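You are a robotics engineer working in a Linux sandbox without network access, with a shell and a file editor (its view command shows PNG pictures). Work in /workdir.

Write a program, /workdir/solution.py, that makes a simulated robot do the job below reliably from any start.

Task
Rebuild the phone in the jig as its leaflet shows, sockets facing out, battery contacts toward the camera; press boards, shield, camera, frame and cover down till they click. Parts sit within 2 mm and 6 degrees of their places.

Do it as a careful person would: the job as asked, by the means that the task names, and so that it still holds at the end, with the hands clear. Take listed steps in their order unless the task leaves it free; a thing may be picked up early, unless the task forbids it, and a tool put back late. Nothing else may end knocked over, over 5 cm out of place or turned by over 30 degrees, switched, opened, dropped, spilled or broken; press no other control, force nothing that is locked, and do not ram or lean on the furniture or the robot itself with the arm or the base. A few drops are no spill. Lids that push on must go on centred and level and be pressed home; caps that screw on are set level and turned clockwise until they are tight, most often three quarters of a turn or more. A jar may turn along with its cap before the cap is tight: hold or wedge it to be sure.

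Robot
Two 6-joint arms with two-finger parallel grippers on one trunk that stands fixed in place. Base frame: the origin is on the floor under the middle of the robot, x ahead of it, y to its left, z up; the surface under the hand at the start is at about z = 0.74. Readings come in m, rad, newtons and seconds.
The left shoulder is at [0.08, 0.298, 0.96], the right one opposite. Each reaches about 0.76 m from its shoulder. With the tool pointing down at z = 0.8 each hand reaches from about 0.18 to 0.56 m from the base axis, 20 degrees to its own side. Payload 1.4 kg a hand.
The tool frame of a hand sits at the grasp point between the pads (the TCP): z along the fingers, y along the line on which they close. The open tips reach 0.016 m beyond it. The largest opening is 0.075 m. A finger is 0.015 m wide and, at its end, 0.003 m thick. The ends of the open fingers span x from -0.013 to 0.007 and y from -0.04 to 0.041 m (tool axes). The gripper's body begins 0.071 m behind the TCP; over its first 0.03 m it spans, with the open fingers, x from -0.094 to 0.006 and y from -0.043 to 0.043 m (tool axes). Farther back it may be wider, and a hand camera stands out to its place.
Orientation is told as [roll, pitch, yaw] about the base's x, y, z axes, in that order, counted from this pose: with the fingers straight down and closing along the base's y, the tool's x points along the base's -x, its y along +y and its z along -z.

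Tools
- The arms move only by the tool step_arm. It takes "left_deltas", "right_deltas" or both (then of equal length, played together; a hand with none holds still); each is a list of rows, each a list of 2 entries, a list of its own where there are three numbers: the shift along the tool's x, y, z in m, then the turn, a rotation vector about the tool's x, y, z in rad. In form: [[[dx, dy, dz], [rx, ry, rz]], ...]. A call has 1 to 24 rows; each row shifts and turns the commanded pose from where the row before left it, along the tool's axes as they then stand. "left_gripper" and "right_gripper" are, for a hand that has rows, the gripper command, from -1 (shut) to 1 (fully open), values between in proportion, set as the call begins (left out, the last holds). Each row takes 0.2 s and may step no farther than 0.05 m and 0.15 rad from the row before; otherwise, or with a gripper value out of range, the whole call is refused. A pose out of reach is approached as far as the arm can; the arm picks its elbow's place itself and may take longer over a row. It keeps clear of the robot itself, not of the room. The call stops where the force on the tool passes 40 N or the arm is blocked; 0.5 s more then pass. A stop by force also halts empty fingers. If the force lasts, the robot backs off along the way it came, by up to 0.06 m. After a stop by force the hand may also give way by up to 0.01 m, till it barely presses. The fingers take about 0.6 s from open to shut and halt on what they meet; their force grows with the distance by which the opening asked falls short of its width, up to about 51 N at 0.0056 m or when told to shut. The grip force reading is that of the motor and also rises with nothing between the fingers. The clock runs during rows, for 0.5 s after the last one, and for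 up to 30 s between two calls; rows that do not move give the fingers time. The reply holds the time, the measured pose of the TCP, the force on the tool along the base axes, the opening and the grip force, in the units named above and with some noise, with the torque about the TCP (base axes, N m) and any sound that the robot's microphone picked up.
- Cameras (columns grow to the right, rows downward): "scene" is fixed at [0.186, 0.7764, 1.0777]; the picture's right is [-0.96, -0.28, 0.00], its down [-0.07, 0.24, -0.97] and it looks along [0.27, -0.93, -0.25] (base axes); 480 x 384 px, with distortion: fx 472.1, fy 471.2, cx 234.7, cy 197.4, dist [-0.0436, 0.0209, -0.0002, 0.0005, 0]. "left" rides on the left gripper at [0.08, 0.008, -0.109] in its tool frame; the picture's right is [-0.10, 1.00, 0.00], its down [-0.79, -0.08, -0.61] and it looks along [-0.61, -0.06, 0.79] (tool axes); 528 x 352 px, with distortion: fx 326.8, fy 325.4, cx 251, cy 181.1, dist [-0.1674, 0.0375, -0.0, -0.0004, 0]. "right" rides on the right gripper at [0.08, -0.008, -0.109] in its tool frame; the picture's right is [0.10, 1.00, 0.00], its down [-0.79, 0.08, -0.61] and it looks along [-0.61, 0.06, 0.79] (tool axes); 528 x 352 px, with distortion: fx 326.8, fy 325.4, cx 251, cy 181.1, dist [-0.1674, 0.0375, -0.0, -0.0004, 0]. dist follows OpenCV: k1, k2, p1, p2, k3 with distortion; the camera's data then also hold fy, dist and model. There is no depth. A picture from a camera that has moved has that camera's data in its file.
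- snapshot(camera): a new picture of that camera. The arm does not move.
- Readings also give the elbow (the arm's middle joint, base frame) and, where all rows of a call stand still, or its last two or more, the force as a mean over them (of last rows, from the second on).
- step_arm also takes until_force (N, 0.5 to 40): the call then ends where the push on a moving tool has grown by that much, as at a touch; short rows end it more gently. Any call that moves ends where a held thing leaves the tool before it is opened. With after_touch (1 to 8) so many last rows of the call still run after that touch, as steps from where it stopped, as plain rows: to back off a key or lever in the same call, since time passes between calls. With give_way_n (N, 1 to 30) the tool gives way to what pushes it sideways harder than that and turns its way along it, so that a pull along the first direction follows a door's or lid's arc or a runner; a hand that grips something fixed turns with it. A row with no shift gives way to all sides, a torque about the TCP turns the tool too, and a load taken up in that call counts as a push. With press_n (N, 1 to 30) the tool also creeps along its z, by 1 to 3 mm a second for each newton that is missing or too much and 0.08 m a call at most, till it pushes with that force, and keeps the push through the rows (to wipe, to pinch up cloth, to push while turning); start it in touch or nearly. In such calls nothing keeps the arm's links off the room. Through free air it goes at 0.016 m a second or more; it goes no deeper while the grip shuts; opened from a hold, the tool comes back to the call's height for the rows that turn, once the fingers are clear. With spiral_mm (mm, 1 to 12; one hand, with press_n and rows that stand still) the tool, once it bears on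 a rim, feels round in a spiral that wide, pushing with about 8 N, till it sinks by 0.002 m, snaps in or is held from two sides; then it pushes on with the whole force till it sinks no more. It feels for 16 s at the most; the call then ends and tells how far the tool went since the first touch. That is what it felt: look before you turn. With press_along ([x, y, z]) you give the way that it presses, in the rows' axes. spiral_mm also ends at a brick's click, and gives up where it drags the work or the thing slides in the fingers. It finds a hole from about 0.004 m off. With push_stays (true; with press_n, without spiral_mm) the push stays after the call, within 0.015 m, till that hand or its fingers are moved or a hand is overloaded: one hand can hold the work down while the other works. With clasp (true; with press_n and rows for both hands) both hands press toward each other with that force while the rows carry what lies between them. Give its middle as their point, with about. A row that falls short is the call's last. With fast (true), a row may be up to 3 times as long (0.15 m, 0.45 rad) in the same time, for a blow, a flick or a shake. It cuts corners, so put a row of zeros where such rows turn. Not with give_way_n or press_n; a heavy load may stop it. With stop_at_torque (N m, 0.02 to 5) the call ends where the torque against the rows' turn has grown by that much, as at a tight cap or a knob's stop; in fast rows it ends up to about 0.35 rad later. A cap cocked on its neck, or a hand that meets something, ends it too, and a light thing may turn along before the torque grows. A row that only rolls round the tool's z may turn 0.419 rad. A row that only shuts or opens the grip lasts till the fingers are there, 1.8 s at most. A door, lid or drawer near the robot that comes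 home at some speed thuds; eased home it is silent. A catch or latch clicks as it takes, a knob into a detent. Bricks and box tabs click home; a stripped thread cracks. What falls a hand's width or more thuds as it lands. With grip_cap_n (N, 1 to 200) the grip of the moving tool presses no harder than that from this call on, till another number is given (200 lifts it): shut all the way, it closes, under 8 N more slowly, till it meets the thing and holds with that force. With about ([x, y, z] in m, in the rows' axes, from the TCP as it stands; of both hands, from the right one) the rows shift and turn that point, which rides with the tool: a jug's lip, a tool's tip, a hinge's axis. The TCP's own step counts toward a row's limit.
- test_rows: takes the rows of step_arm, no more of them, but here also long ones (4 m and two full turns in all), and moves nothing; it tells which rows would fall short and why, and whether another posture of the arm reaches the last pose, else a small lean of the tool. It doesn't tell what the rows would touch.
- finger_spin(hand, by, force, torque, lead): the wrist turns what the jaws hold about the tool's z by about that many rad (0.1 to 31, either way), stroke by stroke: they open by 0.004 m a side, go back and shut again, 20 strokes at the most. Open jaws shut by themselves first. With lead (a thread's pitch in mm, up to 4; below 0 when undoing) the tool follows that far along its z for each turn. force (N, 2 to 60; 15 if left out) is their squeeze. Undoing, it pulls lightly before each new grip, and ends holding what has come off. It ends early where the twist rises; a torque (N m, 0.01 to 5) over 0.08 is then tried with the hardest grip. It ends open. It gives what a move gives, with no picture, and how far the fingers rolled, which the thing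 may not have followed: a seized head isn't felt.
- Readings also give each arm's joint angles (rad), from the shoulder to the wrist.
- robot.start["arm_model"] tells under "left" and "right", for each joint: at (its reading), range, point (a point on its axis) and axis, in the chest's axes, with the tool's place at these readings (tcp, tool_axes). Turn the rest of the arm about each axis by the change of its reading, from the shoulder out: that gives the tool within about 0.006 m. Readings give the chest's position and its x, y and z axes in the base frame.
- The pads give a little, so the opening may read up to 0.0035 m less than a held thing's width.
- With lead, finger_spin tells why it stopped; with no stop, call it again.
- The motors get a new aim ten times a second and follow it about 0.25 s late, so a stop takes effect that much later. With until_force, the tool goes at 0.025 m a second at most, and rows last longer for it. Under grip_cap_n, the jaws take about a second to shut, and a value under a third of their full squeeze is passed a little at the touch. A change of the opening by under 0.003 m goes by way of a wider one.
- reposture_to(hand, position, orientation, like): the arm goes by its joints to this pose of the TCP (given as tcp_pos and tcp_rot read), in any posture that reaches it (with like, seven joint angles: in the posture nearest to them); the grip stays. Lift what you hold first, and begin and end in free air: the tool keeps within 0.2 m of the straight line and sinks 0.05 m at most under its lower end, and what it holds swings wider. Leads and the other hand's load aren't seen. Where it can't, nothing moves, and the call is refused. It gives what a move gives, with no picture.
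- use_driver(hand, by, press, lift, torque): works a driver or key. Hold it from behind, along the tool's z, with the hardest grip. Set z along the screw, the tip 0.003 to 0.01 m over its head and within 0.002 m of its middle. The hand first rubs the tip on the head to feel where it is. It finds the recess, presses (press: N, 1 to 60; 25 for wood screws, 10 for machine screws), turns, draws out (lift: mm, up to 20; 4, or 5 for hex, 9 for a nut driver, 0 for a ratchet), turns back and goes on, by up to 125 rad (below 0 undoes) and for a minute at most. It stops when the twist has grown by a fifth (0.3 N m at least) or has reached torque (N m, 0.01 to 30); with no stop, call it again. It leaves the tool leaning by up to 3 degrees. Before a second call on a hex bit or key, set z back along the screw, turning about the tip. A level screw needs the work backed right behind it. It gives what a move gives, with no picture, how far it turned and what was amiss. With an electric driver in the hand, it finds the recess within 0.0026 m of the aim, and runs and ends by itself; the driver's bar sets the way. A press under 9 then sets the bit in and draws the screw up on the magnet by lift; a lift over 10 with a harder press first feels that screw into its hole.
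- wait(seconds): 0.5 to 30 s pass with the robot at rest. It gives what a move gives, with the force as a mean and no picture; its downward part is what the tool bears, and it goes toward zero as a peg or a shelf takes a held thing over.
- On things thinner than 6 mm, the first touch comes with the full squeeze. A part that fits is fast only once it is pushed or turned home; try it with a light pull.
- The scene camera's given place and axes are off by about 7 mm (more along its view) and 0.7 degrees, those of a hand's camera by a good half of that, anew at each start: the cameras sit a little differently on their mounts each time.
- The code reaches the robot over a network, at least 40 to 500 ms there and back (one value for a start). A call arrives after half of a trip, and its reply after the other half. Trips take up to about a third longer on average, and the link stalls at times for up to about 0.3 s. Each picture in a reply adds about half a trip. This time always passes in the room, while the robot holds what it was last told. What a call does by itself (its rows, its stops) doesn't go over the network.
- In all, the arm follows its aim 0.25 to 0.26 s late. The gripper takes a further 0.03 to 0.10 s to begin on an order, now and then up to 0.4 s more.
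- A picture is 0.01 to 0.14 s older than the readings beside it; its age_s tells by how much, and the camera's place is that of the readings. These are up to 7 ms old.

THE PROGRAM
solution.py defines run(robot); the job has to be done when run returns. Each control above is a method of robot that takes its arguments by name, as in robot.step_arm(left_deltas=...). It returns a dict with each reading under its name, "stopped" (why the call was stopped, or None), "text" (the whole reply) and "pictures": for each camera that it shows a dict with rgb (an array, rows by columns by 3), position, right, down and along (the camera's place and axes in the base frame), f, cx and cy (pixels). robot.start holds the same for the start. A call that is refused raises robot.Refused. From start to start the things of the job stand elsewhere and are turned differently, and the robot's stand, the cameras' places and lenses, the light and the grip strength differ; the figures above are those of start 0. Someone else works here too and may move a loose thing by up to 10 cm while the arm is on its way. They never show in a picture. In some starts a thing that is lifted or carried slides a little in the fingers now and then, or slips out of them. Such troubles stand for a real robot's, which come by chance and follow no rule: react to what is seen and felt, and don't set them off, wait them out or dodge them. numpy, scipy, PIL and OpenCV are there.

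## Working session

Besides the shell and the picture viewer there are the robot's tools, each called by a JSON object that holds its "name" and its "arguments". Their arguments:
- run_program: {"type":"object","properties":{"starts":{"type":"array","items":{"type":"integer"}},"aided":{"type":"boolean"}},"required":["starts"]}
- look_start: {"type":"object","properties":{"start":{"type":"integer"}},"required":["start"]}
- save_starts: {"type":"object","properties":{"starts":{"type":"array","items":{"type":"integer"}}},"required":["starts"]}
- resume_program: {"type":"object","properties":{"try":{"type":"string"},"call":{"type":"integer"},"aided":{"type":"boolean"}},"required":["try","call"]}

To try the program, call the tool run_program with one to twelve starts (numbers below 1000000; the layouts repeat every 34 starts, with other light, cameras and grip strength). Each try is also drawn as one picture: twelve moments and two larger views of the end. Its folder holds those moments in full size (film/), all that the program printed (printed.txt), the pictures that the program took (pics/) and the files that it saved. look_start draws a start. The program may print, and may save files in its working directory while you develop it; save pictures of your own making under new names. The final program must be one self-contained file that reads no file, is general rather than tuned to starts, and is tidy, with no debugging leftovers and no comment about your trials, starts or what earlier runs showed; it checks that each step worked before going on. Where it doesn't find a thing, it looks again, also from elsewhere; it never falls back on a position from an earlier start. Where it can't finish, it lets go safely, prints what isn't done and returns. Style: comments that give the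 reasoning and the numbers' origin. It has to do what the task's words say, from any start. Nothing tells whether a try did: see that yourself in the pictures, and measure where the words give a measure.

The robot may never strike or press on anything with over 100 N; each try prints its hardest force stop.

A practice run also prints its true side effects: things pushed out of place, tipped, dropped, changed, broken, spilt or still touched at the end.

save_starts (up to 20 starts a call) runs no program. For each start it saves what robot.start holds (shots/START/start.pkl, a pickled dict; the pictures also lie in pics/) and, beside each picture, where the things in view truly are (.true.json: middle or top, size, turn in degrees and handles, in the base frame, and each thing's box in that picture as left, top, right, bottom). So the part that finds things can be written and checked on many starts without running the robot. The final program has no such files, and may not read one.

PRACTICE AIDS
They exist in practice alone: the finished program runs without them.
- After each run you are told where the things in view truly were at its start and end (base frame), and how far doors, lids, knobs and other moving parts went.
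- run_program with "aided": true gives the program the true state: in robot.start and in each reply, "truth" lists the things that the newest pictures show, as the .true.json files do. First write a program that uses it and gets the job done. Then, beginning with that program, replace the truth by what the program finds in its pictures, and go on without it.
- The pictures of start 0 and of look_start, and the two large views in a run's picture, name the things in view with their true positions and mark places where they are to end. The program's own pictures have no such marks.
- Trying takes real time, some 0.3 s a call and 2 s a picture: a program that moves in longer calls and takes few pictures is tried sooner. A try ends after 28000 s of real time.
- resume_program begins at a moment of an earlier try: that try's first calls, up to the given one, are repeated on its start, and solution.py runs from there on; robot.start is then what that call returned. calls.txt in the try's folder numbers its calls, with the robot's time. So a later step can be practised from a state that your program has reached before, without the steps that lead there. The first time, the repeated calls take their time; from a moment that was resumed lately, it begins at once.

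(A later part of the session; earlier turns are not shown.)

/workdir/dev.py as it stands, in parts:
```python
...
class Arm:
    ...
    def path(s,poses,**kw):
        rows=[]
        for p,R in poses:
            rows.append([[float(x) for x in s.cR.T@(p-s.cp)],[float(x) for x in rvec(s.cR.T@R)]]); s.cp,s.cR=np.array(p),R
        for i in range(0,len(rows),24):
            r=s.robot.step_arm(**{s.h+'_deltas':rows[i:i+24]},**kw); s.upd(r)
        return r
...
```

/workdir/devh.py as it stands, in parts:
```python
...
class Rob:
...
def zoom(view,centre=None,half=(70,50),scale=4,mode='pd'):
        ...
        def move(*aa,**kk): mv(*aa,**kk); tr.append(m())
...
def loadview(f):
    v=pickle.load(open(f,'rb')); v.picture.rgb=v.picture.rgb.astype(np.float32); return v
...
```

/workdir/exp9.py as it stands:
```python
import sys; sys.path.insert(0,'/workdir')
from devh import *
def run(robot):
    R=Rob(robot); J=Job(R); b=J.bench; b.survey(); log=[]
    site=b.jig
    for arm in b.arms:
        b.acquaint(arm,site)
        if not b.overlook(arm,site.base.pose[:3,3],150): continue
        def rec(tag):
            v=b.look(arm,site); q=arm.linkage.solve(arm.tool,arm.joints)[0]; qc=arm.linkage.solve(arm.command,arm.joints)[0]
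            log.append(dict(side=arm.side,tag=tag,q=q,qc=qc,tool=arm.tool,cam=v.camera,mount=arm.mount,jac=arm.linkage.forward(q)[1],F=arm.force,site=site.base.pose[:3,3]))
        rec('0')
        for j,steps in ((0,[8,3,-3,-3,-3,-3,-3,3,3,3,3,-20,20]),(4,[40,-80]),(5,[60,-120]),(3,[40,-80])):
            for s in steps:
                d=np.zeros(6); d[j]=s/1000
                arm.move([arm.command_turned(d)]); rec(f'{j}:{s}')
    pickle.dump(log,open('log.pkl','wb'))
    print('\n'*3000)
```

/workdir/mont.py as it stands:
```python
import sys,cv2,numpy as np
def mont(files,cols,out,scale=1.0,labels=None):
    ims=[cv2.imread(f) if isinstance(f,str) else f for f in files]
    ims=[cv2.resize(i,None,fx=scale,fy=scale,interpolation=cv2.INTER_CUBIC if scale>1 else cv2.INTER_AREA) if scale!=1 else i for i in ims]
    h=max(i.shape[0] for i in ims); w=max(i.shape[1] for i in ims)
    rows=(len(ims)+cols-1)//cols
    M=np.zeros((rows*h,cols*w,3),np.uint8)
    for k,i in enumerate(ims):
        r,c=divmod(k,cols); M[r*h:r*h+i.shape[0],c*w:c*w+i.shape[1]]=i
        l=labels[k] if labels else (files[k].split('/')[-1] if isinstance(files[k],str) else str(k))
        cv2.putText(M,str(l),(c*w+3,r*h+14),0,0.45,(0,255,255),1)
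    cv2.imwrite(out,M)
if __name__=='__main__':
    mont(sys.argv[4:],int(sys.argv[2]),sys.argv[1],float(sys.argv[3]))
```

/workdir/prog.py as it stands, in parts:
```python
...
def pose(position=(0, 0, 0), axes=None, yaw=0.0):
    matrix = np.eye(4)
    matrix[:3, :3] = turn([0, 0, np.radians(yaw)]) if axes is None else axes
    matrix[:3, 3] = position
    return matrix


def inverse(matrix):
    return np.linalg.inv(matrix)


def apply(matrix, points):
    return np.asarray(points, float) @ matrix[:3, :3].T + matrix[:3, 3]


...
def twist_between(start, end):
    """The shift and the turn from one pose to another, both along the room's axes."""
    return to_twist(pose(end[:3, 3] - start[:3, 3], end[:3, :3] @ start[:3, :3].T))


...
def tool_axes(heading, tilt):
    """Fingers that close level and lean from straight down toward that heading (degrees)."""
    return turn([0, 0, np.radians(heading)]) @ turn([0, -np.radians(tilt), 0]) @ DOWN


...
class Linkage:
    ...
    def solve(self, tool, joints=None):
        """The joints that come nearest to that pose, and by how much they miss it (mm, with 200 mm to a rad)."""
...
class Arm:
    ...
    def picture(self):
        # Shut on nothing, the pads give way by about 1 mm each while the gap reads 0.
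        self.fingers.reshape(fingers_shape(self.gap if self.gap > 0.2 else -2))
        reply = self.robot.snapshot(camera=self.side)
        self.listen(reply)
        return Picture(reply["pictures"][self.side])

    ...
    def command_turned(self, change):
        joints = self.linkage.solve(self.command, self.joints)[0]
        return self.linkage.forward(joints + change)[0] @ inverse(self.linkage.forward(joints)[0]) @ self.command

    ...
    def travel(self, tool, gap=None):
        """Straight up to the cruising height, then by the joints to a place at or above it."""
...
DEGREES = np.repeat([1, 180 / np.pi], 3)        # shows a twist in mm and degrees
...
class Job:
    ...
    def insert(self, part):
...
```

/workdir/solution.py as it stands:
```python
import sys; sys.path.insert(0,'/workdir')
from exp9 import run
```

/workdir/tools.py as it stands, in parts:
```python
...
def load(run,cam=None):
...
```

```bash
cd /workdir; cat > u9.py <<'E'
from devh import *
for r in ('028_start42','028_start43'):
    log=pickle.load(open(f'runs/{r}/log.pkl','rb'))
    for side in ('left','right'):
        L=[l for l in log if l['side']==side]; l0=L[0]; print(r,side)
        def err(l): return twist_between(l['tool'],l['cam']@inverse(l['mount']))
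        for l in L:
            de=err(l)-err(l0)
            # joint-space equivalent, weights: 1 mm ~ 0.15 deg
            W=np.r_[1,1,1,300,300,300][:,None]; A=W*l['jac']; e=np.linalg.solve(A.T@A+np.diag([1e2,4e5,4e5,1e3,1e3,1e3]),A.T@(W[:,0]*de))
            print(f"{l['tag']:7s}",'dq',(1000*(l['q']-l0['q'])).round(1),'lead',(1000*(l['qc']-l['q'])).round(0),'e',(1000*e).round(1),'de',(de*DEGREES).round(1))
E
python3 u9.py
```

```text
028_start42 left
0       dq [0. 0. 0. 0. 0. 0.] lead [  7.  22. -23.  -0.  16.  11.] e [0. 0. 0. 0. 0. 0.] de [0. 0. 0. 0. 0. 0.]
0:8     dq [ 8.4  6.9 -9.1  0.7  3.1  7.2] lead [  7.  15. -13.  -1.  13.   3.] e [-1.5 -0.  -0.   0.7  0.8 -0. ] de [ 0.4  0.9  0.   0.  -0.   0.1]
0:3     dq [ 11.8   9.6 -13.9   0.9   4.    7.9] lead [ 6. 12. -8. -1. 12.  3.] e [-1.1 -0.2 -0.1  0.6  0.9  0.7] de [ 0.4  0.7  0.3  0.  -0.   0.1]
0:-3    dq [ 11.4   8.4 -14.2  -0.8   5.    6.7] lead [ 3. 14. -8.  0. 11.  4.] e [-0.4 -0.1 -0.1  0.7  0.9  1.7] de [ 0.1  0.3  0.2  0.  -0.   0.1]
0:-3    dq [ 10.6  13.5 -23.2   1.5   8.    9.1] lead [ 1.  9.  1. -2.  8.  1.] e [ 0.5 -0.   0.   0.3  1.2  1.6] de [-0.2  0.  -0.   0.  -0.   0.1]
0:-3    dq [  8.5  14.7 -25.9   2.    8.2   7.8] lead [ 0.  7.  4. -2.  8.  3.] e [2.6 0.1 0.1 1.2 1.3 3.4] de [-1.2 -0.7 -0.2 -0.  -0.   0. ]
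0:-3    dq [  6.8  12.7 -22.2   0.3   8.3   8.1] lead [-1.  9. -0. -1.  8.  2.] e [4.2 0.2 0.1 0.6 1.2 3.6] de [-1.6 -1.5 -0.3 -0.  -0.  -0. ]
0:-3    dq [  4.4  14.8 -25.4   4.2   8.4  10.3] lead [-1.  7.  3. -5.  7.  0.] e [ 4.9  0.   0.  -0.7  1.3  2.3] de [-1.5 -2.1  0.  -0.  -0.1 -0.1]
0:3     dq [  4.9  12.6 -21.3   1.8   7.9   8.9] lead [ 1. 10. -1. -2.  8.  2.] e [ 4.   0.1  0.  -0.2  1.2  2.4] de [-1.3 -1.7 -0.1 -0.  -0.1 -0.1]
0:3     dq [  9.4  15.3 -26.6   4.9  11.6   9.4] lead [-0.  7.  4. -5.  4.  1.] e [0.  0.  0.  0.1 0.8 0.7] de [-0.   0.2 -0.1  0.  -0.   0. ]
0:3     dq [  9.5  15.8 -27.6   5.4  11.7   9.6] lead [ 2.  6.  5. -6.  4.  1.] e [-0.   0.1  0.1  0.2  0.9  0.9] de [-0.   0.2 -0.1  0.  -0.   0.1]
0:3     dq [ 10.3  13.8 -24.    2.2   9.7   8. ] lead [ 5.  8.  2. -3.  6.  3.] e [-1.   0.1  0.1  0.7  1.7  1.3] de [ 0.3  0.8 -0.3  0.1 -0.   0.2]
0:-20   dq [  0.5  17.  -29.2   7.4  10.4  10. ] lead [-6.  5.  7. -8.  5.  1.] e [ 4.6 -0.1 -0.1 -0.4  1.6  2.9] de [-1.4 -1.9  0.2 -0.  -0.1 -0.1]
0:20    dq [  6.6  13.6 -24.4   3.5  10.5  10.2] lead [ 8.  8.  2. -4.  5.  0.] e [-1.1 -0.  -0.  -0.   1.1  0.2] de [ 0.5  0.6  0.1  0.  -0.   0.1]
4:40    dq [ 10.8  16.2 -28.3   8.7  42.    9. ] lead [ 4.  6.  6. -9. 14.  2.] e [-0.7 -0.2 -0.1 -1.6  1.4  0.5] de [ 0.7  0.2  0.4 -0.  -0.1  0.1]
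4:-80   dq [ 11.3  12.2 -22.1   2.6 -19.5  10.4] lead [ 4. 10. -0. -3. -5.  0.] e [-0.4  0.3  0.2  2.6  1.9  1.7] de [-0.3  1.  -0.6  0.1  0.   0.1]
5:60    dq [ 13.3  17.  -28.    5.5 -19.9  66.7] lead [ 2.  5.  6. -6. -4.  4.] e [-0.1  0.   0.   2.9  2.3  2.3] de [-0.3  0.8 -0.2  0.1  0.   0.2]
5:-120  dq [ 14.1  17.2 -26.9   4.8 -21.6 -45.8] lead [ 1.  5.  4. -5. -3. -4.] e [-0.3 -0.3 -0.1  2.9  1.1  2.4] de [-0.4  0.8  0.2  0.1  0.   0.2]
3:40    dq [ 13.   13.4 -19.6  26.7 -23.5 -47. ] lead [ 2.  9. -3. 13. -1. -2.] e [-0.2  0.2  0.1  2.7  2.4  2.4] de [-0.4  0.9 -0.4  0.1  0.   0.2]
3:-80   dq [ 10.9  15.6 -19.6 -27.  -22.3 -49.1] lead [  4.   7.  -3. -13.  -2.  -0.] e [ 2.5  0.3  0.2  4.6 -0.2  4.5] de [-2.2 -0.1 -0.8  0.   0.2  0.1]
028_start42 right
0       dq [0. 0. 0. 0. 0. 0.] lead [ -7.  22. -25.  10.  -0.  -6.] e [0. 0. 0. 0. 0. 0.] de [0. 0. 0. 0. 0. 0.]
0:8     dq [  5.    7.  -15.1   7.4   0.8   2. ] lead [-4. 14. -9.  2. -1. -8.] e [-4.7  0.3  0.2 -0.5  0.  -3.8] de [ 1.1 -2.3 -0.4 -0.  -0.  -0.1]
0:3     dq [  1.6   6.8 -15.5   7.3  -0.6  -1.5] lead [ 3. 14. -9.  2.  1. -5.] e [-1.8  0.4  0.3 -0.3  0.4 -1.1] de [ 0.2 -1.1 -0.7 -0.  -0.  -0. ]
0:-3    dq [  1.8   6.7 -13.8   6.1   0.3  -1.3] lead [ -1.  15. -11.   3.  -0.  -5.] e [-1.7  0.2  0.1 -0.5  0.4 -1.9] de [ 0.3 -1.  -0.3 -0.  -0.1  0. ]
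0:-3    dq [  1.1   6.9 -13.8   5.8   0.2  -2. ] lead [ -3.  14. -11.   4.  -0.  -4.] e [-1.   0.1  0.1 -0.6  0.5 -1.6] de [ 0.1 -0.7 -0.3 -0.  -0.1  0. ]
0:-3    dq [  0.1   6.4 -12.3   4.8   0.   -3. ] lead [ -5.  15. -12.   5.  -0.  -3.] e [-0.2  0.1  0.1 -0.7  0.4 -0.9] de [-0.1 -0.3 -0.2  0.  -0.1  0. ]
0:-3    dq [ -0.8   6.2 -12.    4.7   0.   -2.9] lead [ -7.  15. -13.   5.  -0.  -3.] e [-0.1  0.   0.1 -0.8  0.1 -1.1] de [-0.  -0.2 -0.1  0.  -0.1  0.1]
0:-3    dq [ -3.3   7.3 -13.8   3.5   0.9  -3.5] lead [ -7.  14. -11.   6.  -1.  -3.] e [ 0.3 -0.1  0.  -1.   0.2 -1. ] de [-0.2  0.   0.   0.  -0.1  0.1]
0:3     dq [ -3.4   7.9 -15.6   4.4  -0.   -3.6] lead [-4. 13. -9.  5. -0. -3.] e [ 0.   0.   0.1 -0.8  0.6 -1.2] de [-0.2 -0.3 -0.2  0.  -0.1  0.1]
0:3     dq [ -1.9   8.7 -17.2   5.6   0.8  -4.1] lead [-3. 13. -8.  4. -1. -2.] e [-1.   0.   0.1 -1.   0.8 -1.3] de [ 0.1 -0.7 -0.2  0.  -0.1  0. ]
0:3     dq [ -0.2   7.7 -16.1   4.9  -0.1  -4.4] lead [-2. 14. -9.  5.  0. -2.] e [-2.8  0.2  0.1 -1.1  1.3 -1.9] de [ 0.7 -1.6 -0.4 -0.  -0.1 -0.1]
0:3     dq [  2.2   9.9 -19.6   6.9   1.1  -2.1] lead [-1. 11. -5.  3. -1. -4.] e [-4.5  0.   0.1 -0.8  1.3 -3.5] de [ 1.  -2.5 -0.2 -0.1 -0.1 -0.1]
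0:-20   dq [-11.3   8.3 -17.7   6.    0.   -3.5] lead [-8. 13. -7.  3. -0. -3.] e [-0.   0.2  0.2 -0.8  1.  -1.1] de [-0.5 -0.5 -0.5  0.  -0.1  0.1]
0:20    dq [ -4.7   5.  -11.8   1.5   0.9  -4.1] lead [  6.  16. -13.   8.  -1.  -2.] e [-5.3  0.4  0.3 -0.3  1.2 -2.5] de [ 0.9 -3.  -0.7 -0.1 -0.1 -0.2]
4:40    dq [ -3.4  14.4 -29.3  14.5  33.5  -3.2] lead [ 5.  7.  4. -5.  6. -3.] e [-4.6  0.1  0.2  0.8  1.1 -1.5] de [ 0.2 -2.8 -0.4 -0.  -0.1 -0.2]
4:-80   dq [ -2.2  15.4 -27.8  13.6 -32.   -3.7] lead [ 3.  6.  3. -4. -8. -2.] e [-6.2  0.   0.1 -0.6  1.8 -2.5] de [ 1.5 -3.2 -0.2 -0.1 -0.1 -0.2]
5:60    dq [ -2.1  15.2 -13.5   3.5 -35.6  45.1] lead [  3.   6. -12.   6.  -4.   9.] e [-6.4  0.   0.1 -1.3  2.1 -3. ] de [ 1.8 -3.3 -0.2 -0.1 -0.2 -0.2]
5:-120  dq [ -2.5  13.3 -15.6   5.2 -36.6 -60.2] lead [  4.   8. -10.   5.  -4.  -6.] e [-5.5  0.4  0.3 -1.4  1.5 -1.3] de [ 1.4 -2.8 -0.7 -0.  -0.1 -0.3]
3:40    dq [ -2.   17.2 -22.1  46.2 -37.1 -61.3] lead [ 3.  4. -3.  4. -3. -5.] e [-4.7 -0.   0.  -2.1  2.   1.5] de [ 1.6 -2.1 -0.  -0.  -0.2 -0.4]
3:-80   dq [ -1.   15.8 -20.2 -26.2 -34.8 -59.2] lead [ 2.  6. -5. -4. -5. -7.] e [-6.3  0.2  0.2 -0.9  1.  -3.5] de [ 1.4 -3.3 -0.4 -0.  -0.1 -0.2]
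028_start43 left
0       dq [0. 0. 0. 0. 0. 0.] lead [  6.  -9.  29. -31.  11.   6.] e [0. 0. 0. 0. 0. 0.] de [0. 0. 0. 0. 0. 0.]
0:8     dq [  8.6  -3.4   7.4 -18.6   5.7  -1.1] lead [  6.  -6.  22. -13.   5.   7.] e [ 0.6 -0.2 -0.2  0.5 -0.1  2.1] de [-0.1 -0.6  0.4 -0.   0.1  0.1]
0:3     dq [ 11.4  -5.1   9.4 -20.1   5.9   0.9] lead [  6.  -5.  20. -11.   5.   5.] e [-0.   0.  -0.   1.  -0.2  1.7] de [ 0.1 -0.2  0.   0.   0.1  0.1]
0:-3    dq [  9.6  -8.9  17.4 -24.9   5.3  -0.9] lead [ 5. -1. 11. -6.  6.  7.] e [ 1.7  0.1 -0.1  0.2  0.1  3.2] de [-0.3 -1.3  0.1 -0.   0.1  0.1]
0:-3    dq [  9.   -9.   18.8 -24.9   5.1   0.8] lead [ 2. -0. 10. -6.  6.  5.] e [ 2.3  0.1 -0.  -0.4  0.5  2.5] de [-0.4 -1.5 -0.   0.   0.   0. ]
0:-3    dq [  8.4  -7.   15.2 -21.7   6.8   3.5] lead [ -0.  -2.  13. -10.   4.   2.] e [ 3.3  0.1 -0.  -0.9  0.1  2. ] de [-0.7 -2.  -0.  -0.   0.  -0.1]
0:-3    dq [  5.7  -8.2  18.4 -24.7   5.8   0.7] lead [-0. -1. 10. -7.  5.  5.] e [5.4 0.6 0.2 0.2 0.2 4.3] de [-1.9 -2.6 -0.8 -0.   0.1 -0.1]
0:-3    dq [  5.3  -7.6  23.  -27.7   5.    1.2] lead [-3. -2.  6. -4.  6.  4.] e [ 5.6 -0.2 -0.2 -0.3  1.   3.8] de [-1.7 -2.8  0.4 -0.  -0.  -0.1]
0:3     dq [  6.5  -9.1  30.7 -30.9   5.3   2.4] lead [-1. -0. -2. -0.  6.  3.] e [ 4.6 -0.3 -0.2 -0.6  1.2  2.5] de [-1.2 -2.4  0.6 -0.  -0.  -0.1]
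0:3     dq [  7.8  -9.9  31.2 -31.6   7.1   3.2] lead [ 1.  1. -3.  0.  4.  2.] e [ 3.5 -0.  -0.1 -0.1  0.2  1.9] de [-1.  -1.9  0.1 -0.   0.  -0.1]
0:3     dq [  9.9  -5.4  21.8 -25.2   5.8   3.8] lead [ 1. -4.  7. -6.  5.  2.] e [ 1.6 -0.1 -0.1 -0.   0.9  0.9] de [-0.3 -0.8  0.3  0.  -0.  -0. ]
0:3     dq [ 11.3  -9.8  29.4 -30.2   6.9   2.7] lead [ 3.  0. -1. -1.  4.  3.] e [ 0.4  0.1 -0.   0.1  0.6  1.3] de [ 0.2 -0.5 -0.   0.   0.   0.1]
0:-20   dq [  2.2  -1.4  12.9 -19.8   6.3   3.4] lead [ -8.  -8.  16. -12.   5.   2.] e [5.5 0.1 0.1 0.1 1.7 3.4] de [-1.9 -2.3 -0.1 -0.  -0.  -0.1]
0:20    dq [  9.   -3.8  17.8 -21.9   9.8   3.4] lead [ 5. -6. 11. -9.  1.  2.] e [ 0.5 -0.1 -0.1  0.2  0.3  1. ] de [ 0.  -0.4  0.3  0.   0.   0. ]
4:40    dq [  7.  -10.8  35.7 -37.4  36.4   1.9] lead [ 7.  1. -7.  6. 14.  4.] e [ 2.  -0.1 -0.1 -0.3  0.2  2. ] de [-0.3 -1.5  0.3 -0.   0.   0. ]
4:-80   dq [ 10.3 -11.9  38.9 -38.6 -19.7   5.1] lead [  4.   2. -10.   7.  -9.   1.] e [ 0.4 -0.1 -0.1 -0.9  0.3  1.2] de [ 0.5 -0.9  0.3  0.   0.   0.1]
5:60    dq [ 11.  -15.7  47.6 -46.8 -20.   58. ] lead [  3.   6. -19.  15.  -9.   8.] e [ 0.2  0.1 -0.1  0.2 -0.2  2. ] de [ 0.4 -0.7 -0.   0.   0.1  0.1]
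5:-120  dq [ 11.3 -11.4  39.3 -37.1 -23.9 -50.2] lead [  3.   2. -10.   6.  -5.  -4.] e [-1.3  0.5  0.1 -3.  -0.2  2.5] de [ 1.3 -0.5 -0.4 -0.1 -0.   0.2]
3:40    dq [ 12.   -8.8  33.2  -1.  -23.4 -50. ] lead [ 2. -1. -4. 10. -6. -4.] e [-1.   1.   0.4 -3.1 -0.3  1.9] de [ 1.1 -0.6 -1.1 -0.1 -0.   0.2]
3:-80   dq [ 13.5 -11.5  38.6 -71.7 -25.4 -47.8] lead [  1.   2. -10.   0.  -4.  -7.] e [-0.4 -0.3 -0.2 -0.6  0.2  1.8] de [ 0.6 -0.4  0.5 -0.   0.   0.1]
028_start43 right
0       dq [0. 0. 0. 0. 0. 0.] lead [ -6.  39. -75.  39.   6.  -8.] e [0. 0. 0. 0. 0. 0.] de [0. 0. 0. 0. 0. 0.]
0:8     dq [  4.2   5.7 -26.    7.    2.2  -5.3] lead [ -2.  33. -49.  32.   4.  -2.] e [-3.4  0.4  0.3  3.8  0.7  1.4] de [-0.8 -2.3 -0.7 -0.1  0.1 -0.3]
0:3     dq [  5.3  21.5 -55.9  25.2   1.6  -4.1] lead [  0.  17. -20.  14.   4.  -3.] e [-4.4 -0.   0.1  2.4  1.6  1.1] de [-0.2 -2.8 -0.2 -0.1 -0.  -0.3]
0:-3    dq [  3.4  27.1 -70.   30.2   1.   -4.1] lead [-1. 11. -5.  8.  5. -3.] e [-3.   0.5  0.4  4.4  1.4  1.6] de [-1.7 -2.6 -1.  -0.1  0.1 -0.3]
0:-3    dq [  1.4  28.7 -65.6  31.3   2.   -5.8] lead [ -2.  10. -10.   8.   4.  -2.] e [-1.   0.6  0.4  4.9  0.5  2.4] de [-2.3 -1.6 -1.1 -0.1  0.1 -0.2]
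0:-3    dq [ -2.2  25.8 -61.7  31.2  -0.8  -7.4] lead [ -1.  13. -13.   7.   7.  -0.] e [0.4 0.4 0.3 5.  0.8 2.1] de [-2.6 -1.  -0.8 -0.1  0.1 -0.1]
0:-3    dq [ -3.2  41.9 -99.3  47.7   0.3  -7.6] lead [-3. -3. 24. -9.  6. -0.] e [0.7 0.5 0.4 7.  0.8 2.5] de [-3.8 -1.3 -1.1 -0.1  0.1 -0.1]
0:-3    dq [ -4.6  37.8 -34.6  20.2   3.   -7.8] lead [ -5.   1. -41.  19.   3.   0.] e [ 0.2  0.3  0.2  2.9 -0.9  2.1] de [-1.5 -0.3 -0.5  0.   0.1 -0.1]
0:3     dq [ -3.5  33.6 -44.4  19.8   2.9  -7.2] lead [ -3.   5. -31.  19.   3.  -0.] e [-0.7  0.6  0.4  4.  -0.3  1.1] de [-1.7 -1.1 -0.9 -0.   0.1 -0.1]
0:3     dq [ -2.   29.4 -59.1  22.7   3.7  -6.3] lead [ -2.   9. -16.  16.   2.  -1.] e [-1.7  0.5  0.4  4.6  0.6  0.9] de [-1.8 -1.8 -0.9 -0.1  0.1 -0.2]
0:3     dq [ -3.2  38.5 -67.   34.9   1.9  -6.9] lead [ 3. -0. -7.  3.  4. -1.] e [-0.7 -1.5 -0.7  1.   1.4  1.2] de [-0.2 -0.7  1.9  0.  -0.2 -0.1]
0:3     dq [  0.9  27.9 -62.6  26.3   3.2  -6.4] lead [  1.  11. -13.  13.   3.  -1.] e [-4.2  0.5  0.4  5.3  1.6  0.3] de [-1.7 -3.4 -1.  -0.1  0.1 -0.3]
0:-20   dq [-11.1  28.9 -64.4  28.9   2.2  -8.3] lead [ -7.  10. -10.  10.   4.   1.] e [0.5 0.3 0.3 4.9 0.5 3.1] de [-2.6 -0.9 -0.7 -0.   0.1 -0.2]
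0:20    dq [ -3.4  42.3 -61.5  30.9   1.7  -7. ] lead [  6.  -3. -14.   8.   4.  -1.] e [-5.3  1.6  0.9  7.6  0.6 -0.1] de [-2.6 -4.2 -2.4 -0.1  0.3 -0.3]
4:40    dq [  1.   30.8 -74.7  32.6  38.3  -7.3] lead [ 1.  8. -0.  6.  8. -0.] e [-4.3 -0.2 -0.   5.9  0.9  1.9] de [-1.6 -3.2  0.1 -0.1  0.1 -0.4]
4:-80   dq [  1.1  44.4 -60.4  30.  -27.6  -5.3] lead [  1.  -5. -15.   9.  -6.  -2.] e [-5.3  3.3  1.8  9.6  1.  -1. ] de [-3.4 -4.7 -4.7 -0.3  0.5 -0.3]
5:60    dq [ -0.9  32.4 -37.1  16.6 -29.   39.6] lead [  3.   7. -39.  22.  -5.  13.] e [-3.3  2.3  1.3  9.5  0.9  0.1] de [-3.1 -3.4 -3.3 -0.3  0.5 -0.2]
5:-120  dq [  1.2  30.4 -67.   36.3 -29.4 -63.5] lead [ 1.  8. -8.  2. -5. -4.] e [-4.2  0.5  0.4  3.1  1.9  2.2] de [-0.8 -2.9 -1.  -0.1  0.  -0.4]
3:40    dq [  0.2  30.9 -41.8  50.9 -30.8 -63.6] lead [  2.   8. -34.  28.  -3.  -4.] e [-3.3  0.5  0.3  1.8  2.2  2.6] de [-0.4 -2.2 -0.8 -0.1 -0.  -0.4]
3:-80   dq [  1.3  20.4 -22.7 -14.7 -31.5 -63.8] lead [  1.  18. -53.  14.  -3.  -4.] e [-4.6  0.8  0.5  2.8  1.4  0.9] de [-0.5 -3.  -1.3 -0.1  0.1 -0.3]
```

```bash
cd /workdir; cat > u9.py <<'E'
from devh import *
for r in ('028_start42','028_start43'):
    log=pickle.load(open(f'runs/{r}/log.pkl','rb'))
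    for side in ('left','right'):
        L=[l for l in log if l['side']==side]; l0=L[0]; print(r,side,l0['q'],l0['tool'][:3,3])
        tan=l0['jac'][:3,0]/np.linalg.norm(l0['jac'][:3,0]); rad=np.cross(tan,[0,0,1]); rad*=np.sign(rad[0]); Rm=np.array([tan,rad,[0,0,1]])
        for l in L[:16]:
            t=l['cam']@inverse(l['mount']); t0=l0['cam']@inverse(l0['mount'])
            print(f"{l['tag']:7s}",'read',(Rm@(l['tool']-l0['tool'])[:3,3]).round(1),'true',(Rm@(t-t0)[:3,3]).round(1),l['F'])
E
python3 u9.py; grep -c . runs/028_start43/calls.txt; sed -n 48,70p runs/028_start43/calls.txt | tr '\n' ';'
```

```text
028_start42 left [0.73 1.07 0.81 0.93 1.84 0.67] [483.2 -51.8 829.8]
0       read [0. 0. 0.] true [0. 0. 0.] [-3.6  3.2 -0.5]
0:8     read [ 4.4  1.4 -0.9] true [ 3.4  1.2 -0.9] [-6.   7.2 -0.2]
0:3     read [ 6.2  2.3 -0.9] true [ 5.4  2.1 -0.6] [-7.   8.1 -0.5]
0:-3    read [ 5.8  2.9 -0.1] true [5.5 2.7 0.1] [-6.1  6.2  0.6]
0:-3    read [ 5.   4.  -0.2] true [ 5.1  3.9 -0.2] [-4.9  4.6  1.1]
0:-3    read [3.7 4.4 0. ] true [ 5.1  3.9 -0.2] [-3.2  2.  -0.7]
0:-3    read [2.8 4.1 0. ] true [ 5.   3.9 -0.3] [-0.6  1.2 -0.4]
0:-3    read [ 1.5  3.8 -0.3] true [ 4.1  4.  -0.3] [-3.   1.1 -0.8]
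0:3     read [ 1.8  3.6 -0.3] true [ 4.   3.7 -0.4] [-4.2  3.8  0. ]
0:3     read [ 3.7  3.8 -0.2] true [ 3.6  3.7 -0.3] [-4.7  6.   0.8]
0:3     read [ 3.8  3.9 -0.2] true [ 3.6  3.8 -0.3] [-5.6  5.   0.2]
0:3     read [ 4.5  4.  -0.1] true [ 3.7  3.7 -0.4] [-1.1  1.2  0.1]
0:-20   read [-1.   3.7 -0.5] true [ 1.4  3.8 -0.3] [-6.8  5.8 -0.4]
0:20    read [2.3 3.9 0.1] true [1.6 3.9 0.2] [-4.3  5.8  0.2]
4:40    read [-0.6  3.3  0.3] true [-1.2  3.6  0.7] [-6.8  7.3 -0.1]
4:-80   read [10.   3.6 -0.3] true [ 9.5  2.8 -0.9] [ 2.3 -0.9  0.1]
028_start42 right [0.5  1.11 0.72 1.15 1.65 0.49] [503.5 -50.8 829.2]
0       read [0. 0. 0.] true [0. 0. 0.] [-7.1 -3.3  0.8]
0:8     read [2.5 1.1 0.4] true [-0.1  0.9 -0. ] [-0.4 -0.8 -0.8]
0:3     read [0.8 1.2 0.6] true [-0.2  0.8 -0.1] [1.3 1.2 1.3]
0:-3    read [0.8 1.  0.2] true [-0.2  0.8 -0.1] [-4.  -2.2 -0.5]
0:-3    read [0.4 1.1 0.1] true [-0.2  0.8 -0.2] [-3.4 -1.1 -0.3]
0:-3    read [-0.1  1.   0. ] true [-0.3  0.8 -0.2] [-4.7 -2.6 -1. ]
0:-3    read [-0.5  1.   0. ] true [-0.7  0.8 -0.1] [-5.5 -1.7 -0.1]
0:-3    read [-2.   1.5 -0.1] true [-1.9  1.4 -0.1] [-6.4 -2.9 -0.2]
0:3     read [-1.9  1.7  0.1] true [-2.   1.4 -0.1] [-3.1 -1.1 -0.7]
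0:3     read [-1.3  1.7  0.1] true [-2.   1.5 -0.1] [-4.5 -1.1 -0.6]
0:3     read [-0.3  1.7  0.3] true [-2.   1.5 -0.1] [-2.5  0.   0.6]
0:3     read [0.8 1.8 0.1] true [-1.9  1.5 -0.1] [-5.5 -3.1 -0.2]
0:-20   read [-5.9  1.7  0.4] true [-6.1  1.1 -0.1] [1.7 0.6 0. ]
0:20    read [-2.7  1.8  0.5] true [-5.7  1.1 -0.2] [3.9 0.5 0.4]
4:40    read [-7.5  1.7  0.2] true [-10.    0.5  -0.2] [ 3.6  1.7 -0.1]
4:-80   read [ 4.1  1.5 -0.2] true [ 0.5  1.2 -0.4] [-5.5 -3.4  0.2]
028_start43 left [0.8  1.13 0.72 0.92 1.93 0.72] [478.9 -83.5 826.6]
0       read [0. 0. 0.] true [0. 0. 0.] [-4.7  5.8 -0.1]
0:8     read [4.1 2.9 0.8] true [4.6 3.3 1.2] [-5.9  6.   0. ]
0:3     read [5.7 3.1 1.2] true [5.8 3.3 1.2] [ 1.1 -1.5  0.1]
0:-3    read [4.7 2.7 1.1] true [5.8 3.4 1.2] [ 1.9 -1.3  1.5]
0:-3    read [4.4 2.4 0.7] true [5.8 3.2 0.7] [ 0.9 -1.8  1. ]
0:-3    read [3.9 2.4 0.6] true [5.9 3.2 0.6] [ 2.4 -1.7  0.6]
0:-3    read [2.4 2.4 0.4] true [ 5.6  2.7 -0.4] [ 5.  -5.5 -0.1]
0:-3    read [ 2.3  1.9 -1.2] true [ 5.6  2.6 -0.8] [ 2.2 -2.6  1.2]
0:3     read [ 2.9  0.9 -2.6] true [ 5.5  1.7 -2. ] [-1.2  0.8  0.5]
0:3     read [ 3.4  1.1 -2.2] true [ 5.5  1.7 -2.1] [-0.7  1.1  0.9]
0:3     read [ 4.9  1.3 -2.2] true [ 5.7  1.7 -1.9] [-4.8  5.2 -1.5]
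0:3     read [ 5.4  1.2 -1.8] true [ 5.7  1.7 -1.8] [0.2 1.2 0.6]
0:-20   read [ 0.4  1.8 -1.9] true [ 3.4  1.9 -2. ] [-2.7  2.7 -0.3]
0:20    read [ 3.7  1.3 -1.9] true [ 4.   1.6 -1.6] [-4.3  6.3 -0.4]
4:40    read [-1.9  1.4 -1.8] true [-0.6  2.2 -1.5] [-0.7  0.2  1.2]
4:-80   read [ 9.4  1.1 -3.8] true [ 9.7  2.1 -3.5] [-1.5  2.7  1.2]
028_start43 right [0.43 1.21 0.54 1.31 1.6  0.43] [508.6 -81.6 825.5]
0       read [0. 0. 0.] true [0. 0. 0.] [-8.5 -4.1 -0.7]
0:8     read [1.4 3.3 3.4] true [-0.3  1.5  2.7] [ 0.  -0.3  0.5]
0:3     read [2.1 3.4 3.1] true [-0.3  1.9  2.9] [-7.6 -3.6  0. ]
0:-3    read [1.3 4.5 3.8] true [-0.4  1.8  2.8] [-3.2 -1.8 -0.1]
0:-3    read [0.1 3.  2. ] true [-0.3  0.3  0.9] [2.  0.9 0.7]
0:-3    read [-1.4  2.6  2.5] true [-1.2 -0.2  1.7] [-2.4 -1.4 -0.3]
0:-3    read [-2.1  4.5  3.8] true [-1.7  0.6  2.7] [ 0.2  0.8 -1. ]
0:-3    read [-3.  -2.5 -9.7] true [ -2.6  -4.  -10.2] [-5.5 -2.2 -1.9]
0:3     read [-2.5  0.4 -5.5] true [-2.8 -1.6 -6.4] [-2.9 -0.9 -0.5]
0:3     read [-2.   3.6  0. ] true [-2.8  1.1 -0.9] [-4.1 -2.4 -0.9]
0:3     read [-2.2  1.1 -2.3] true [-2.8  0.6 -0.4] [-8.8 -3.7 -0.8]
0:3     read [-0.5  3.7  1.6] true [-2.7  0.7  0.6] [0.1 0.1 0.3]
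0:-20   read [-6.4  3.2  1.6] true [-6.   0.5  0.9] [-4.4 -2.2 -0.4]
0:20    read [-2.3  0.3 -5.5] true [-4.9 -3.9 -7.9] [4.  2.3 1.2]
4:40    read [-6.3  4.3  2.8] true [-8.5  1.4  2.9] [-7.7 -3.8 -0.5]
4:-80   read [ 4.9  0.2 -6.3] true [  2.2  -4.9 -11. ] [ 8.1  4.4 -0.1]
90
48 72.6 s step_arm;49 76.8 s step_arm;50 77.3 s snapshot;51 82.2 s step_arm;52 82.5 s snapshot;53 83.9 s step_arm;54 84.2 s snapshot;55 85.7 s step_arm;56 86.0 s snapshot;57 87.3 s step_arm;58 87.6 s snapshot;59 88.9 s step_arm;60 89.2 s snapshot;61 90.5 s step_arm;62 90.9 s snapshot;63 92.2 s step_arm;64 92.4 s snapshot;65 93.9 s step_arm;66 94.2 s snapshot;67 95.5 s step_arm;68 95.8 s snapshot;69 97.1 s step_arm;70 97.4 s snapshot;
```

```bash
cd /workdir; cat > exp10.py <<'E'
import sys; sys.path.insert(0,'/workdir')
from devh import *
def run(robot):
    R=Rob(robot); arms=[Arm(R,s,[]) for s in ('left','right')]
    print(arms[1].linkage.range)
    for arm in arms[::-1]:
        sg=1 if arm.side=='left' else -1
        for elbow,tilt in ((0.47,15),(0.47,40),(0.56,15),(0.65,15),(0.78,15)):
            lo,hi=400,800
            for _ in range(14):
                x=(lo+hi)/2; tool=pose([x,sg*100,826],tool_axes(0,tilt)); q,m=arm.linkage.solve(tool)
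                if m<0.3 and q[2]>elbow: lo=x
                else: hi=x
            arm.travel(tool); out=[arm.tool[:3,3]-tool[:3,3]]
            for k in range(7):
                arm.move([arm.command_turned([0.004*(-1)**(k//2),0,0,0,0,0])]); out.append(arm.tool[:3,3]-tool[:3,3])
            out=np.array(out); print(arm.side,elbow,tilt,round(x),'x',out[:,0].round(1),'z',out[:,2].round(1),arm.joints)
        arm.travel(pose([230,sg*330,1010],tool_axes(0,0)))
    print('\n'*3000)
E
printf "import sys; sys.path.insert(0,'/workdir')\nfrom exp10 import run\n" > solution.py
```

```text
(no output)
```

{"name": "run_program", "arguments": {"starts": [43], "aided": true}}

```text
start 43: the program ran to its end; ended at 103 s after 82 calls; force stops 0; side effects: none; picture: runs/029_start43/film.png
truly, at the start (base frame, m): blue earphone socket middle [0.536, 0.137, 0.756], turned -104.0 degrees; round gold buzzer motor middle [0.512, 0.044, 0.756], turned -104.0 degrees; black ringer speaker middle [0.472, 0.072, 0.756], turned -104.0 degrees; slim black battery middle [0.431, -0.288, 0.757], turned 3.0 degrees; teal logic board middle [0.585, 0.114, 0.756], turned -104.0 degrees; silver shield cover middle [0.582, 0.032, 0.753], turned -104.0 degrees; square camera module middle [0.524, 0.09, 0.758], turned -104.0 degrees; green port board middle [0.488, 0.134, 0.756], turned -104.0 degrees; white middle frame middle [0.532, -0.237, 0.755], turned -87.0 degrees; red back cover middle [0.534, -0.329, 0.755], turned -87.0 degrees; stripped grey chassis middle [0.523, -0.102, 0.767], turned -90.0 degrees; cracked display middle [0.453, 0.303, 0.756], turned -90.0 degrees; black spares board middle [0.453, 0.303, 0.747], turned -90.0 degrees; white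 parts board middle [0.536, 0.079, 0.747], turned -104.0 degrees; grey parts board middle [0.507, -0.284, 0.749], turned -87.0 degrees; red scrap tray middle [0.578, 0.288, 0.75], turned -90.0 degrees
truly, at the end (base frame, m): blue earphone socket middle [0.536, 0.137, 0.756], turned -104.0 degrees; round gold buzzer motor middle [0.512, 0.044, 0.756], turned -104.0 degrees; black ringer speaker middle [0.472, 0.072, 0.756], turned -104.0 degrees; slim black battery middle [0.431, -0.288, 0.757], turned 3.0 degrees; teal logic board middle [0.585, 0.114, 0.756], turned -104.0 degrees; silver shield cover middle [0.582, 0.032, 0.753], turned -104.0 degrees; square camera module middle [0.524, 0.09, 0.758], turned -104.0 degrees; green port board middle [0.488, 0.134, 0.756], turned -104.0 degrees; white middle frame middle [0.532, -0.237, 0.755], turned -87.0 degrees; red back cover middle [0.534, -0.329, 0.755], turned -87.0 degrees; cracked display middle [0.453, 0.303, 0.756], turned -90.0 degrees; black spares board middle [0.453, 0.303, 0.747], turned -90.0 degrees; white key mat middle [0.484, 0.438, 0.778], turned -90.0 degrees; orange front cover middle [0.508, 0.438, 0.776], turned -90.0 degrees; green keypad phone body middle [0.508, 0.438, 0.771], turned -90.0 degrees; grey parts board middle [0.507, -0.284, 0.749], turned -87.0 degrees
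```

```bash
cd /workdir; grep -v '^$' runs/029_start43/printed.txt
```

```text
[[-2.58  3.02]
 [-1.54  2.06]
 [ 0.03  3.05]
 [-1.54  1.54]
 [ 0.03  3.11]
 [-2.06  2.06]]
right 0.47 15 561 x [-2.6 -0.1 -1.9 -2.  -3.6 -4.  -2.9 -1.1] z [ 3.7  5.6  5.3 -0.4 -3.5 -3.4 -0.8  1.9] [0.39 1.22 0.51 1.16 1.66 0.37]
right 0.47 40 669 x [-3.7 -5.2 -3.3 -2.7 -2.  -2.8 -3.1  0.4] z [-7.4 -9.3 -2.  -2.2 -1.9 -1.9 -2.   6. ] [0.36 1.28 0.49 0.68 1.79 0.28]
right 0.56 15 557 x [-0.1 -1.5 -2.4 -2.3 -1.9 -4.1 -4.5 -3.8] z [ -8.4  -7.6  -7.7  -7.9  -7.3 -10.7  -9.9  -9.5] [0.39 1.21 0.57 1.13 1.67 0.37]
right 0.65 15 553 x [-3.8 -4.1 -4.2 -4.7 -3.7 -2.8 -2.1 -2.2] z [-7.8 -8.  -7.9 -8.5 -8.6 -6.6 -5.4 -6.1] [0.39 1.16 0.66 1.09 1.67 0.37]
right 0.78 15 544 x [-3.5 -3.7 -4.6 -4.3 -3.9 -3.5 -3.6 -3.5] z [-9.5 -9.2 -9.4 -9.3 -9.1 -9.2 -9.2 -9.2] [0.4  1.1  0.78 1.03 1.67 0.38]
left 0.47 15 561 x [-7.7 -2.4 -1.1 -0.8 -2.8 -1.7 -1.1  0.3] z [ 1.9 -2.7 -1.2 -3.1 -5.6 -3.1 -2.6  1.7] [0.39 1.24 0.48 1.18 1.66 0.37]
left 0.47 40 669 x [ 0.2 -0.8 -0.2  0.4  1.6 -1.3 -1.8 -0.2] z [ 2.  -5.4  1.4  4.3  6.4  0.3  1.1  4.9] [0.36 1.29 0.47 0.7  1.79 0.28]
left 0.56 15 557 x [ 8.2  2.4  3.2 -0.3  0.9  0.5 -0.6 -0.2] z [ 4.6  1.7  3.6 -2.3 -1.1 -1.1 -0.7 -0.7] [0.38 1.19 0.58 1.13 1.68 0.37]
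left 0.65 15 553 x [ 0.5 -1.   0.9  1.1  1.7  1.4  1.3  0.9] z [-2.9 -3.5  0.1  0.4  0.4  0.7  0.5  0.5] [0.39 1.15 0.64 1.1  1.68 0.37]
left 0.78 15 544 x [-5.2 -2.9 -3.8 -3.5 -2.6 -2.  -2.3 -2.3] z [-14.9 -11.7 -11.6 -11.4 -10.6  -9.6  -9.7  -9.6] [0.39 1.1  0.78 1.03 1.68 0.38]
```

```bash
cd /workdir; cat > u10.py <<'E'
from devh import *
from mont import mont
def z(f,c,half,sc,gain=2.0):
    v=loadview(f); at=[a for t,a in v.placed if t.name.startswith('cha')][0]
    v.picture.rgb=v.picture.rgb*gain
    return zoom(v,apply(at,c),half,sc,'p')
ims=[z('runs/025_start41/z/059.pkl',(0,46,4),(75,38),5),z('runs/025_start41/z/061.pkl',(0,46,4),(75,38),5),z('runs/025_start41/z/116.pkl',(0,46,4),(75,38),5),z('runs/025_start41/z/284.pkl',(0,-48,4),(75,38),5),
z('runs/025_start41/z/301.pkl',(0,-48,4),(75,38),5),z('runs/025_start41/z/245.pkl',(0,46,4),(75,38),5)]
mont(ims,2,'v/m.png',1,list('abcdef'))
E
python3 u10.py; python3 - <<'E'
import json,glob
d=json.load(open(glob.glob('/workdir/shots/0/pics/*left.true.json')[0]))
for t in (d if isinstance(d,list) else d.get('things',d)):
    print(t)
E
```

```text
{'name': 'blue earphone socket', 'centre': [0.48, 0.293, 0.756], 'size': [0.009, 0.014, 0.005], 'yaw': -121.0, 'tilt': 0, 'foot_top_z': [0.754, 0.759], 'box': [276, 183, 285, 194]}
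{'name': 'round gold buzzer motor', 'centre': [0.431, 0.211, 0.756], 'size': [0.011, 0.011, 0.005], 'yaw': -121.0, 'tilt': 0, 'foot_top_z': [0.754, 0.759], 'box': [213, 160, 221, 168]}
{'name': 'black ringer speaker', 'centre': [0.4, 0.25, 0.756], 'size': [0.017, 0.012, 0.005], 'yaw': -121.0, 'tilt': 0, 'foot_top_z': [0.754, 0.759], 'box': [236, 134, 251, 149]}
{'name': 'slim black battery', 'centre': [0.437, -0.091, 0.757], 'size': [0.04, 0.046, 0.006], 'yaw': -30.0, 'tilt': 0, 'foot_top_z': [0.754, 0.76], 'box': [16, 167, 45, 197]}
{'name': 'teal logic board', 'centre': [0.521, 0.257, 0.756], 'size': [0.049, 0.054, 0.004], 'yaw': -121.0, 'tilt': 0, 'foot_top_z': [0.754, 0.758], 'box': [236, 192, 271, 228]}
{'name': 'silver shield cover', 'centre': [0.494, 0.18, 0.753], 'size': [0.02, 0.016, 0.003], 'yaw': -121.0, 'tilt': 0, 'foot_top_z': [0.752, 0.755], 'box': [196, 193, 212, 206]}
{'name': 'square camera module', 'centre': [0.455, 0.252, 0.758], 'size': [0.012, 0.012, 0.008], 'yaw': -121.0, 'tilt': 0, 'foot_top_z': [0.754, 0.762], 'box': [244, 171, 255, 182]}
{'name': 'green port board', 'centre': [0.433, 0.305, 0.756], 'size': [0.024, 0.012, 0.005], 'yaw': -121.0, 'tilt': 0, 'foot_top_z': [0.754, 0.759], 'box': [277, 153, 297, 167]}
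{'name': 'white middle frame', 'centre': [0.549, -0.102, 0.755], 'size': [0.059, 0.119, 0.008], 'yaw': -120.0, 'tilt': 0, 'foot_top_z': [0.751, 0.759], 'box': [39, 205, 76, 259]}
{'name': 'red back cover', 'centre': [0.502, -0.181, 0.755], 'size': [0.059, 0.119, 0.005], 'yaw': -120.0, 'tilt': 0, 'foot_top_z': [0.752, 0.757], 'box': [-11, 186, 24, 241]}
{'name': 'white parts board', 'centre': [0.463, 0.238, 0.747], 'size': [0.17, 0.17, 0.014], 'yaw': -121.0, 'tilt': 0, 'foot_top_z': [0.74, 0.754], 'box': [171, 104, 321, 232]}
{'name': 'cracked display', 'centre': [0.453, 0.453, 0.756], 'size': [0.034, 0.042, 0.004], 'yaw': -90.0, 'tilt': 0, 'foot_top_z': [0.754, 0.758], 'box': [380, 150, 409, 179]}
{'name': 'black spares board', 'centre': [0.453, 0.453, 0.747], 'size': [0.08, 0.08, 0.014], 'yaw': -90.0, 'tilt': 0, 'foot_top_z': [0.74, 0.754], 'box': [361, 131, 423, 185]}
{'name': 'grey parts board', 'centre': [0.503, -0.129, 0.749], 'size': [0.17, 0.2, 0.018], 'yaw': -120.0, 'tilt': 0, 'foot_top_z': [0.74, 0.758], 'box': [-14, 145, 88, 259]}
{'name': 'stripped grey chassis', 'centre': [0.523, 0.048, 0.767], 'size': [0.055, 0.115, 0.006], 'yaw': -90.0, 'tilt': 0, 'foot_top_z': [0.764, 0.77], 'box': [97, 194, 130, 220]}
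{'name': 'red scrap tray', 'centre': [0.578, 0.438, 0.75], 'size': [0.11, 0.09, 0.02], 'yaw': -90.0, 'tilt': 0, 'foot_top_z': [0.74, 0.76], 'box': [394, 203, 412, 217]}
```

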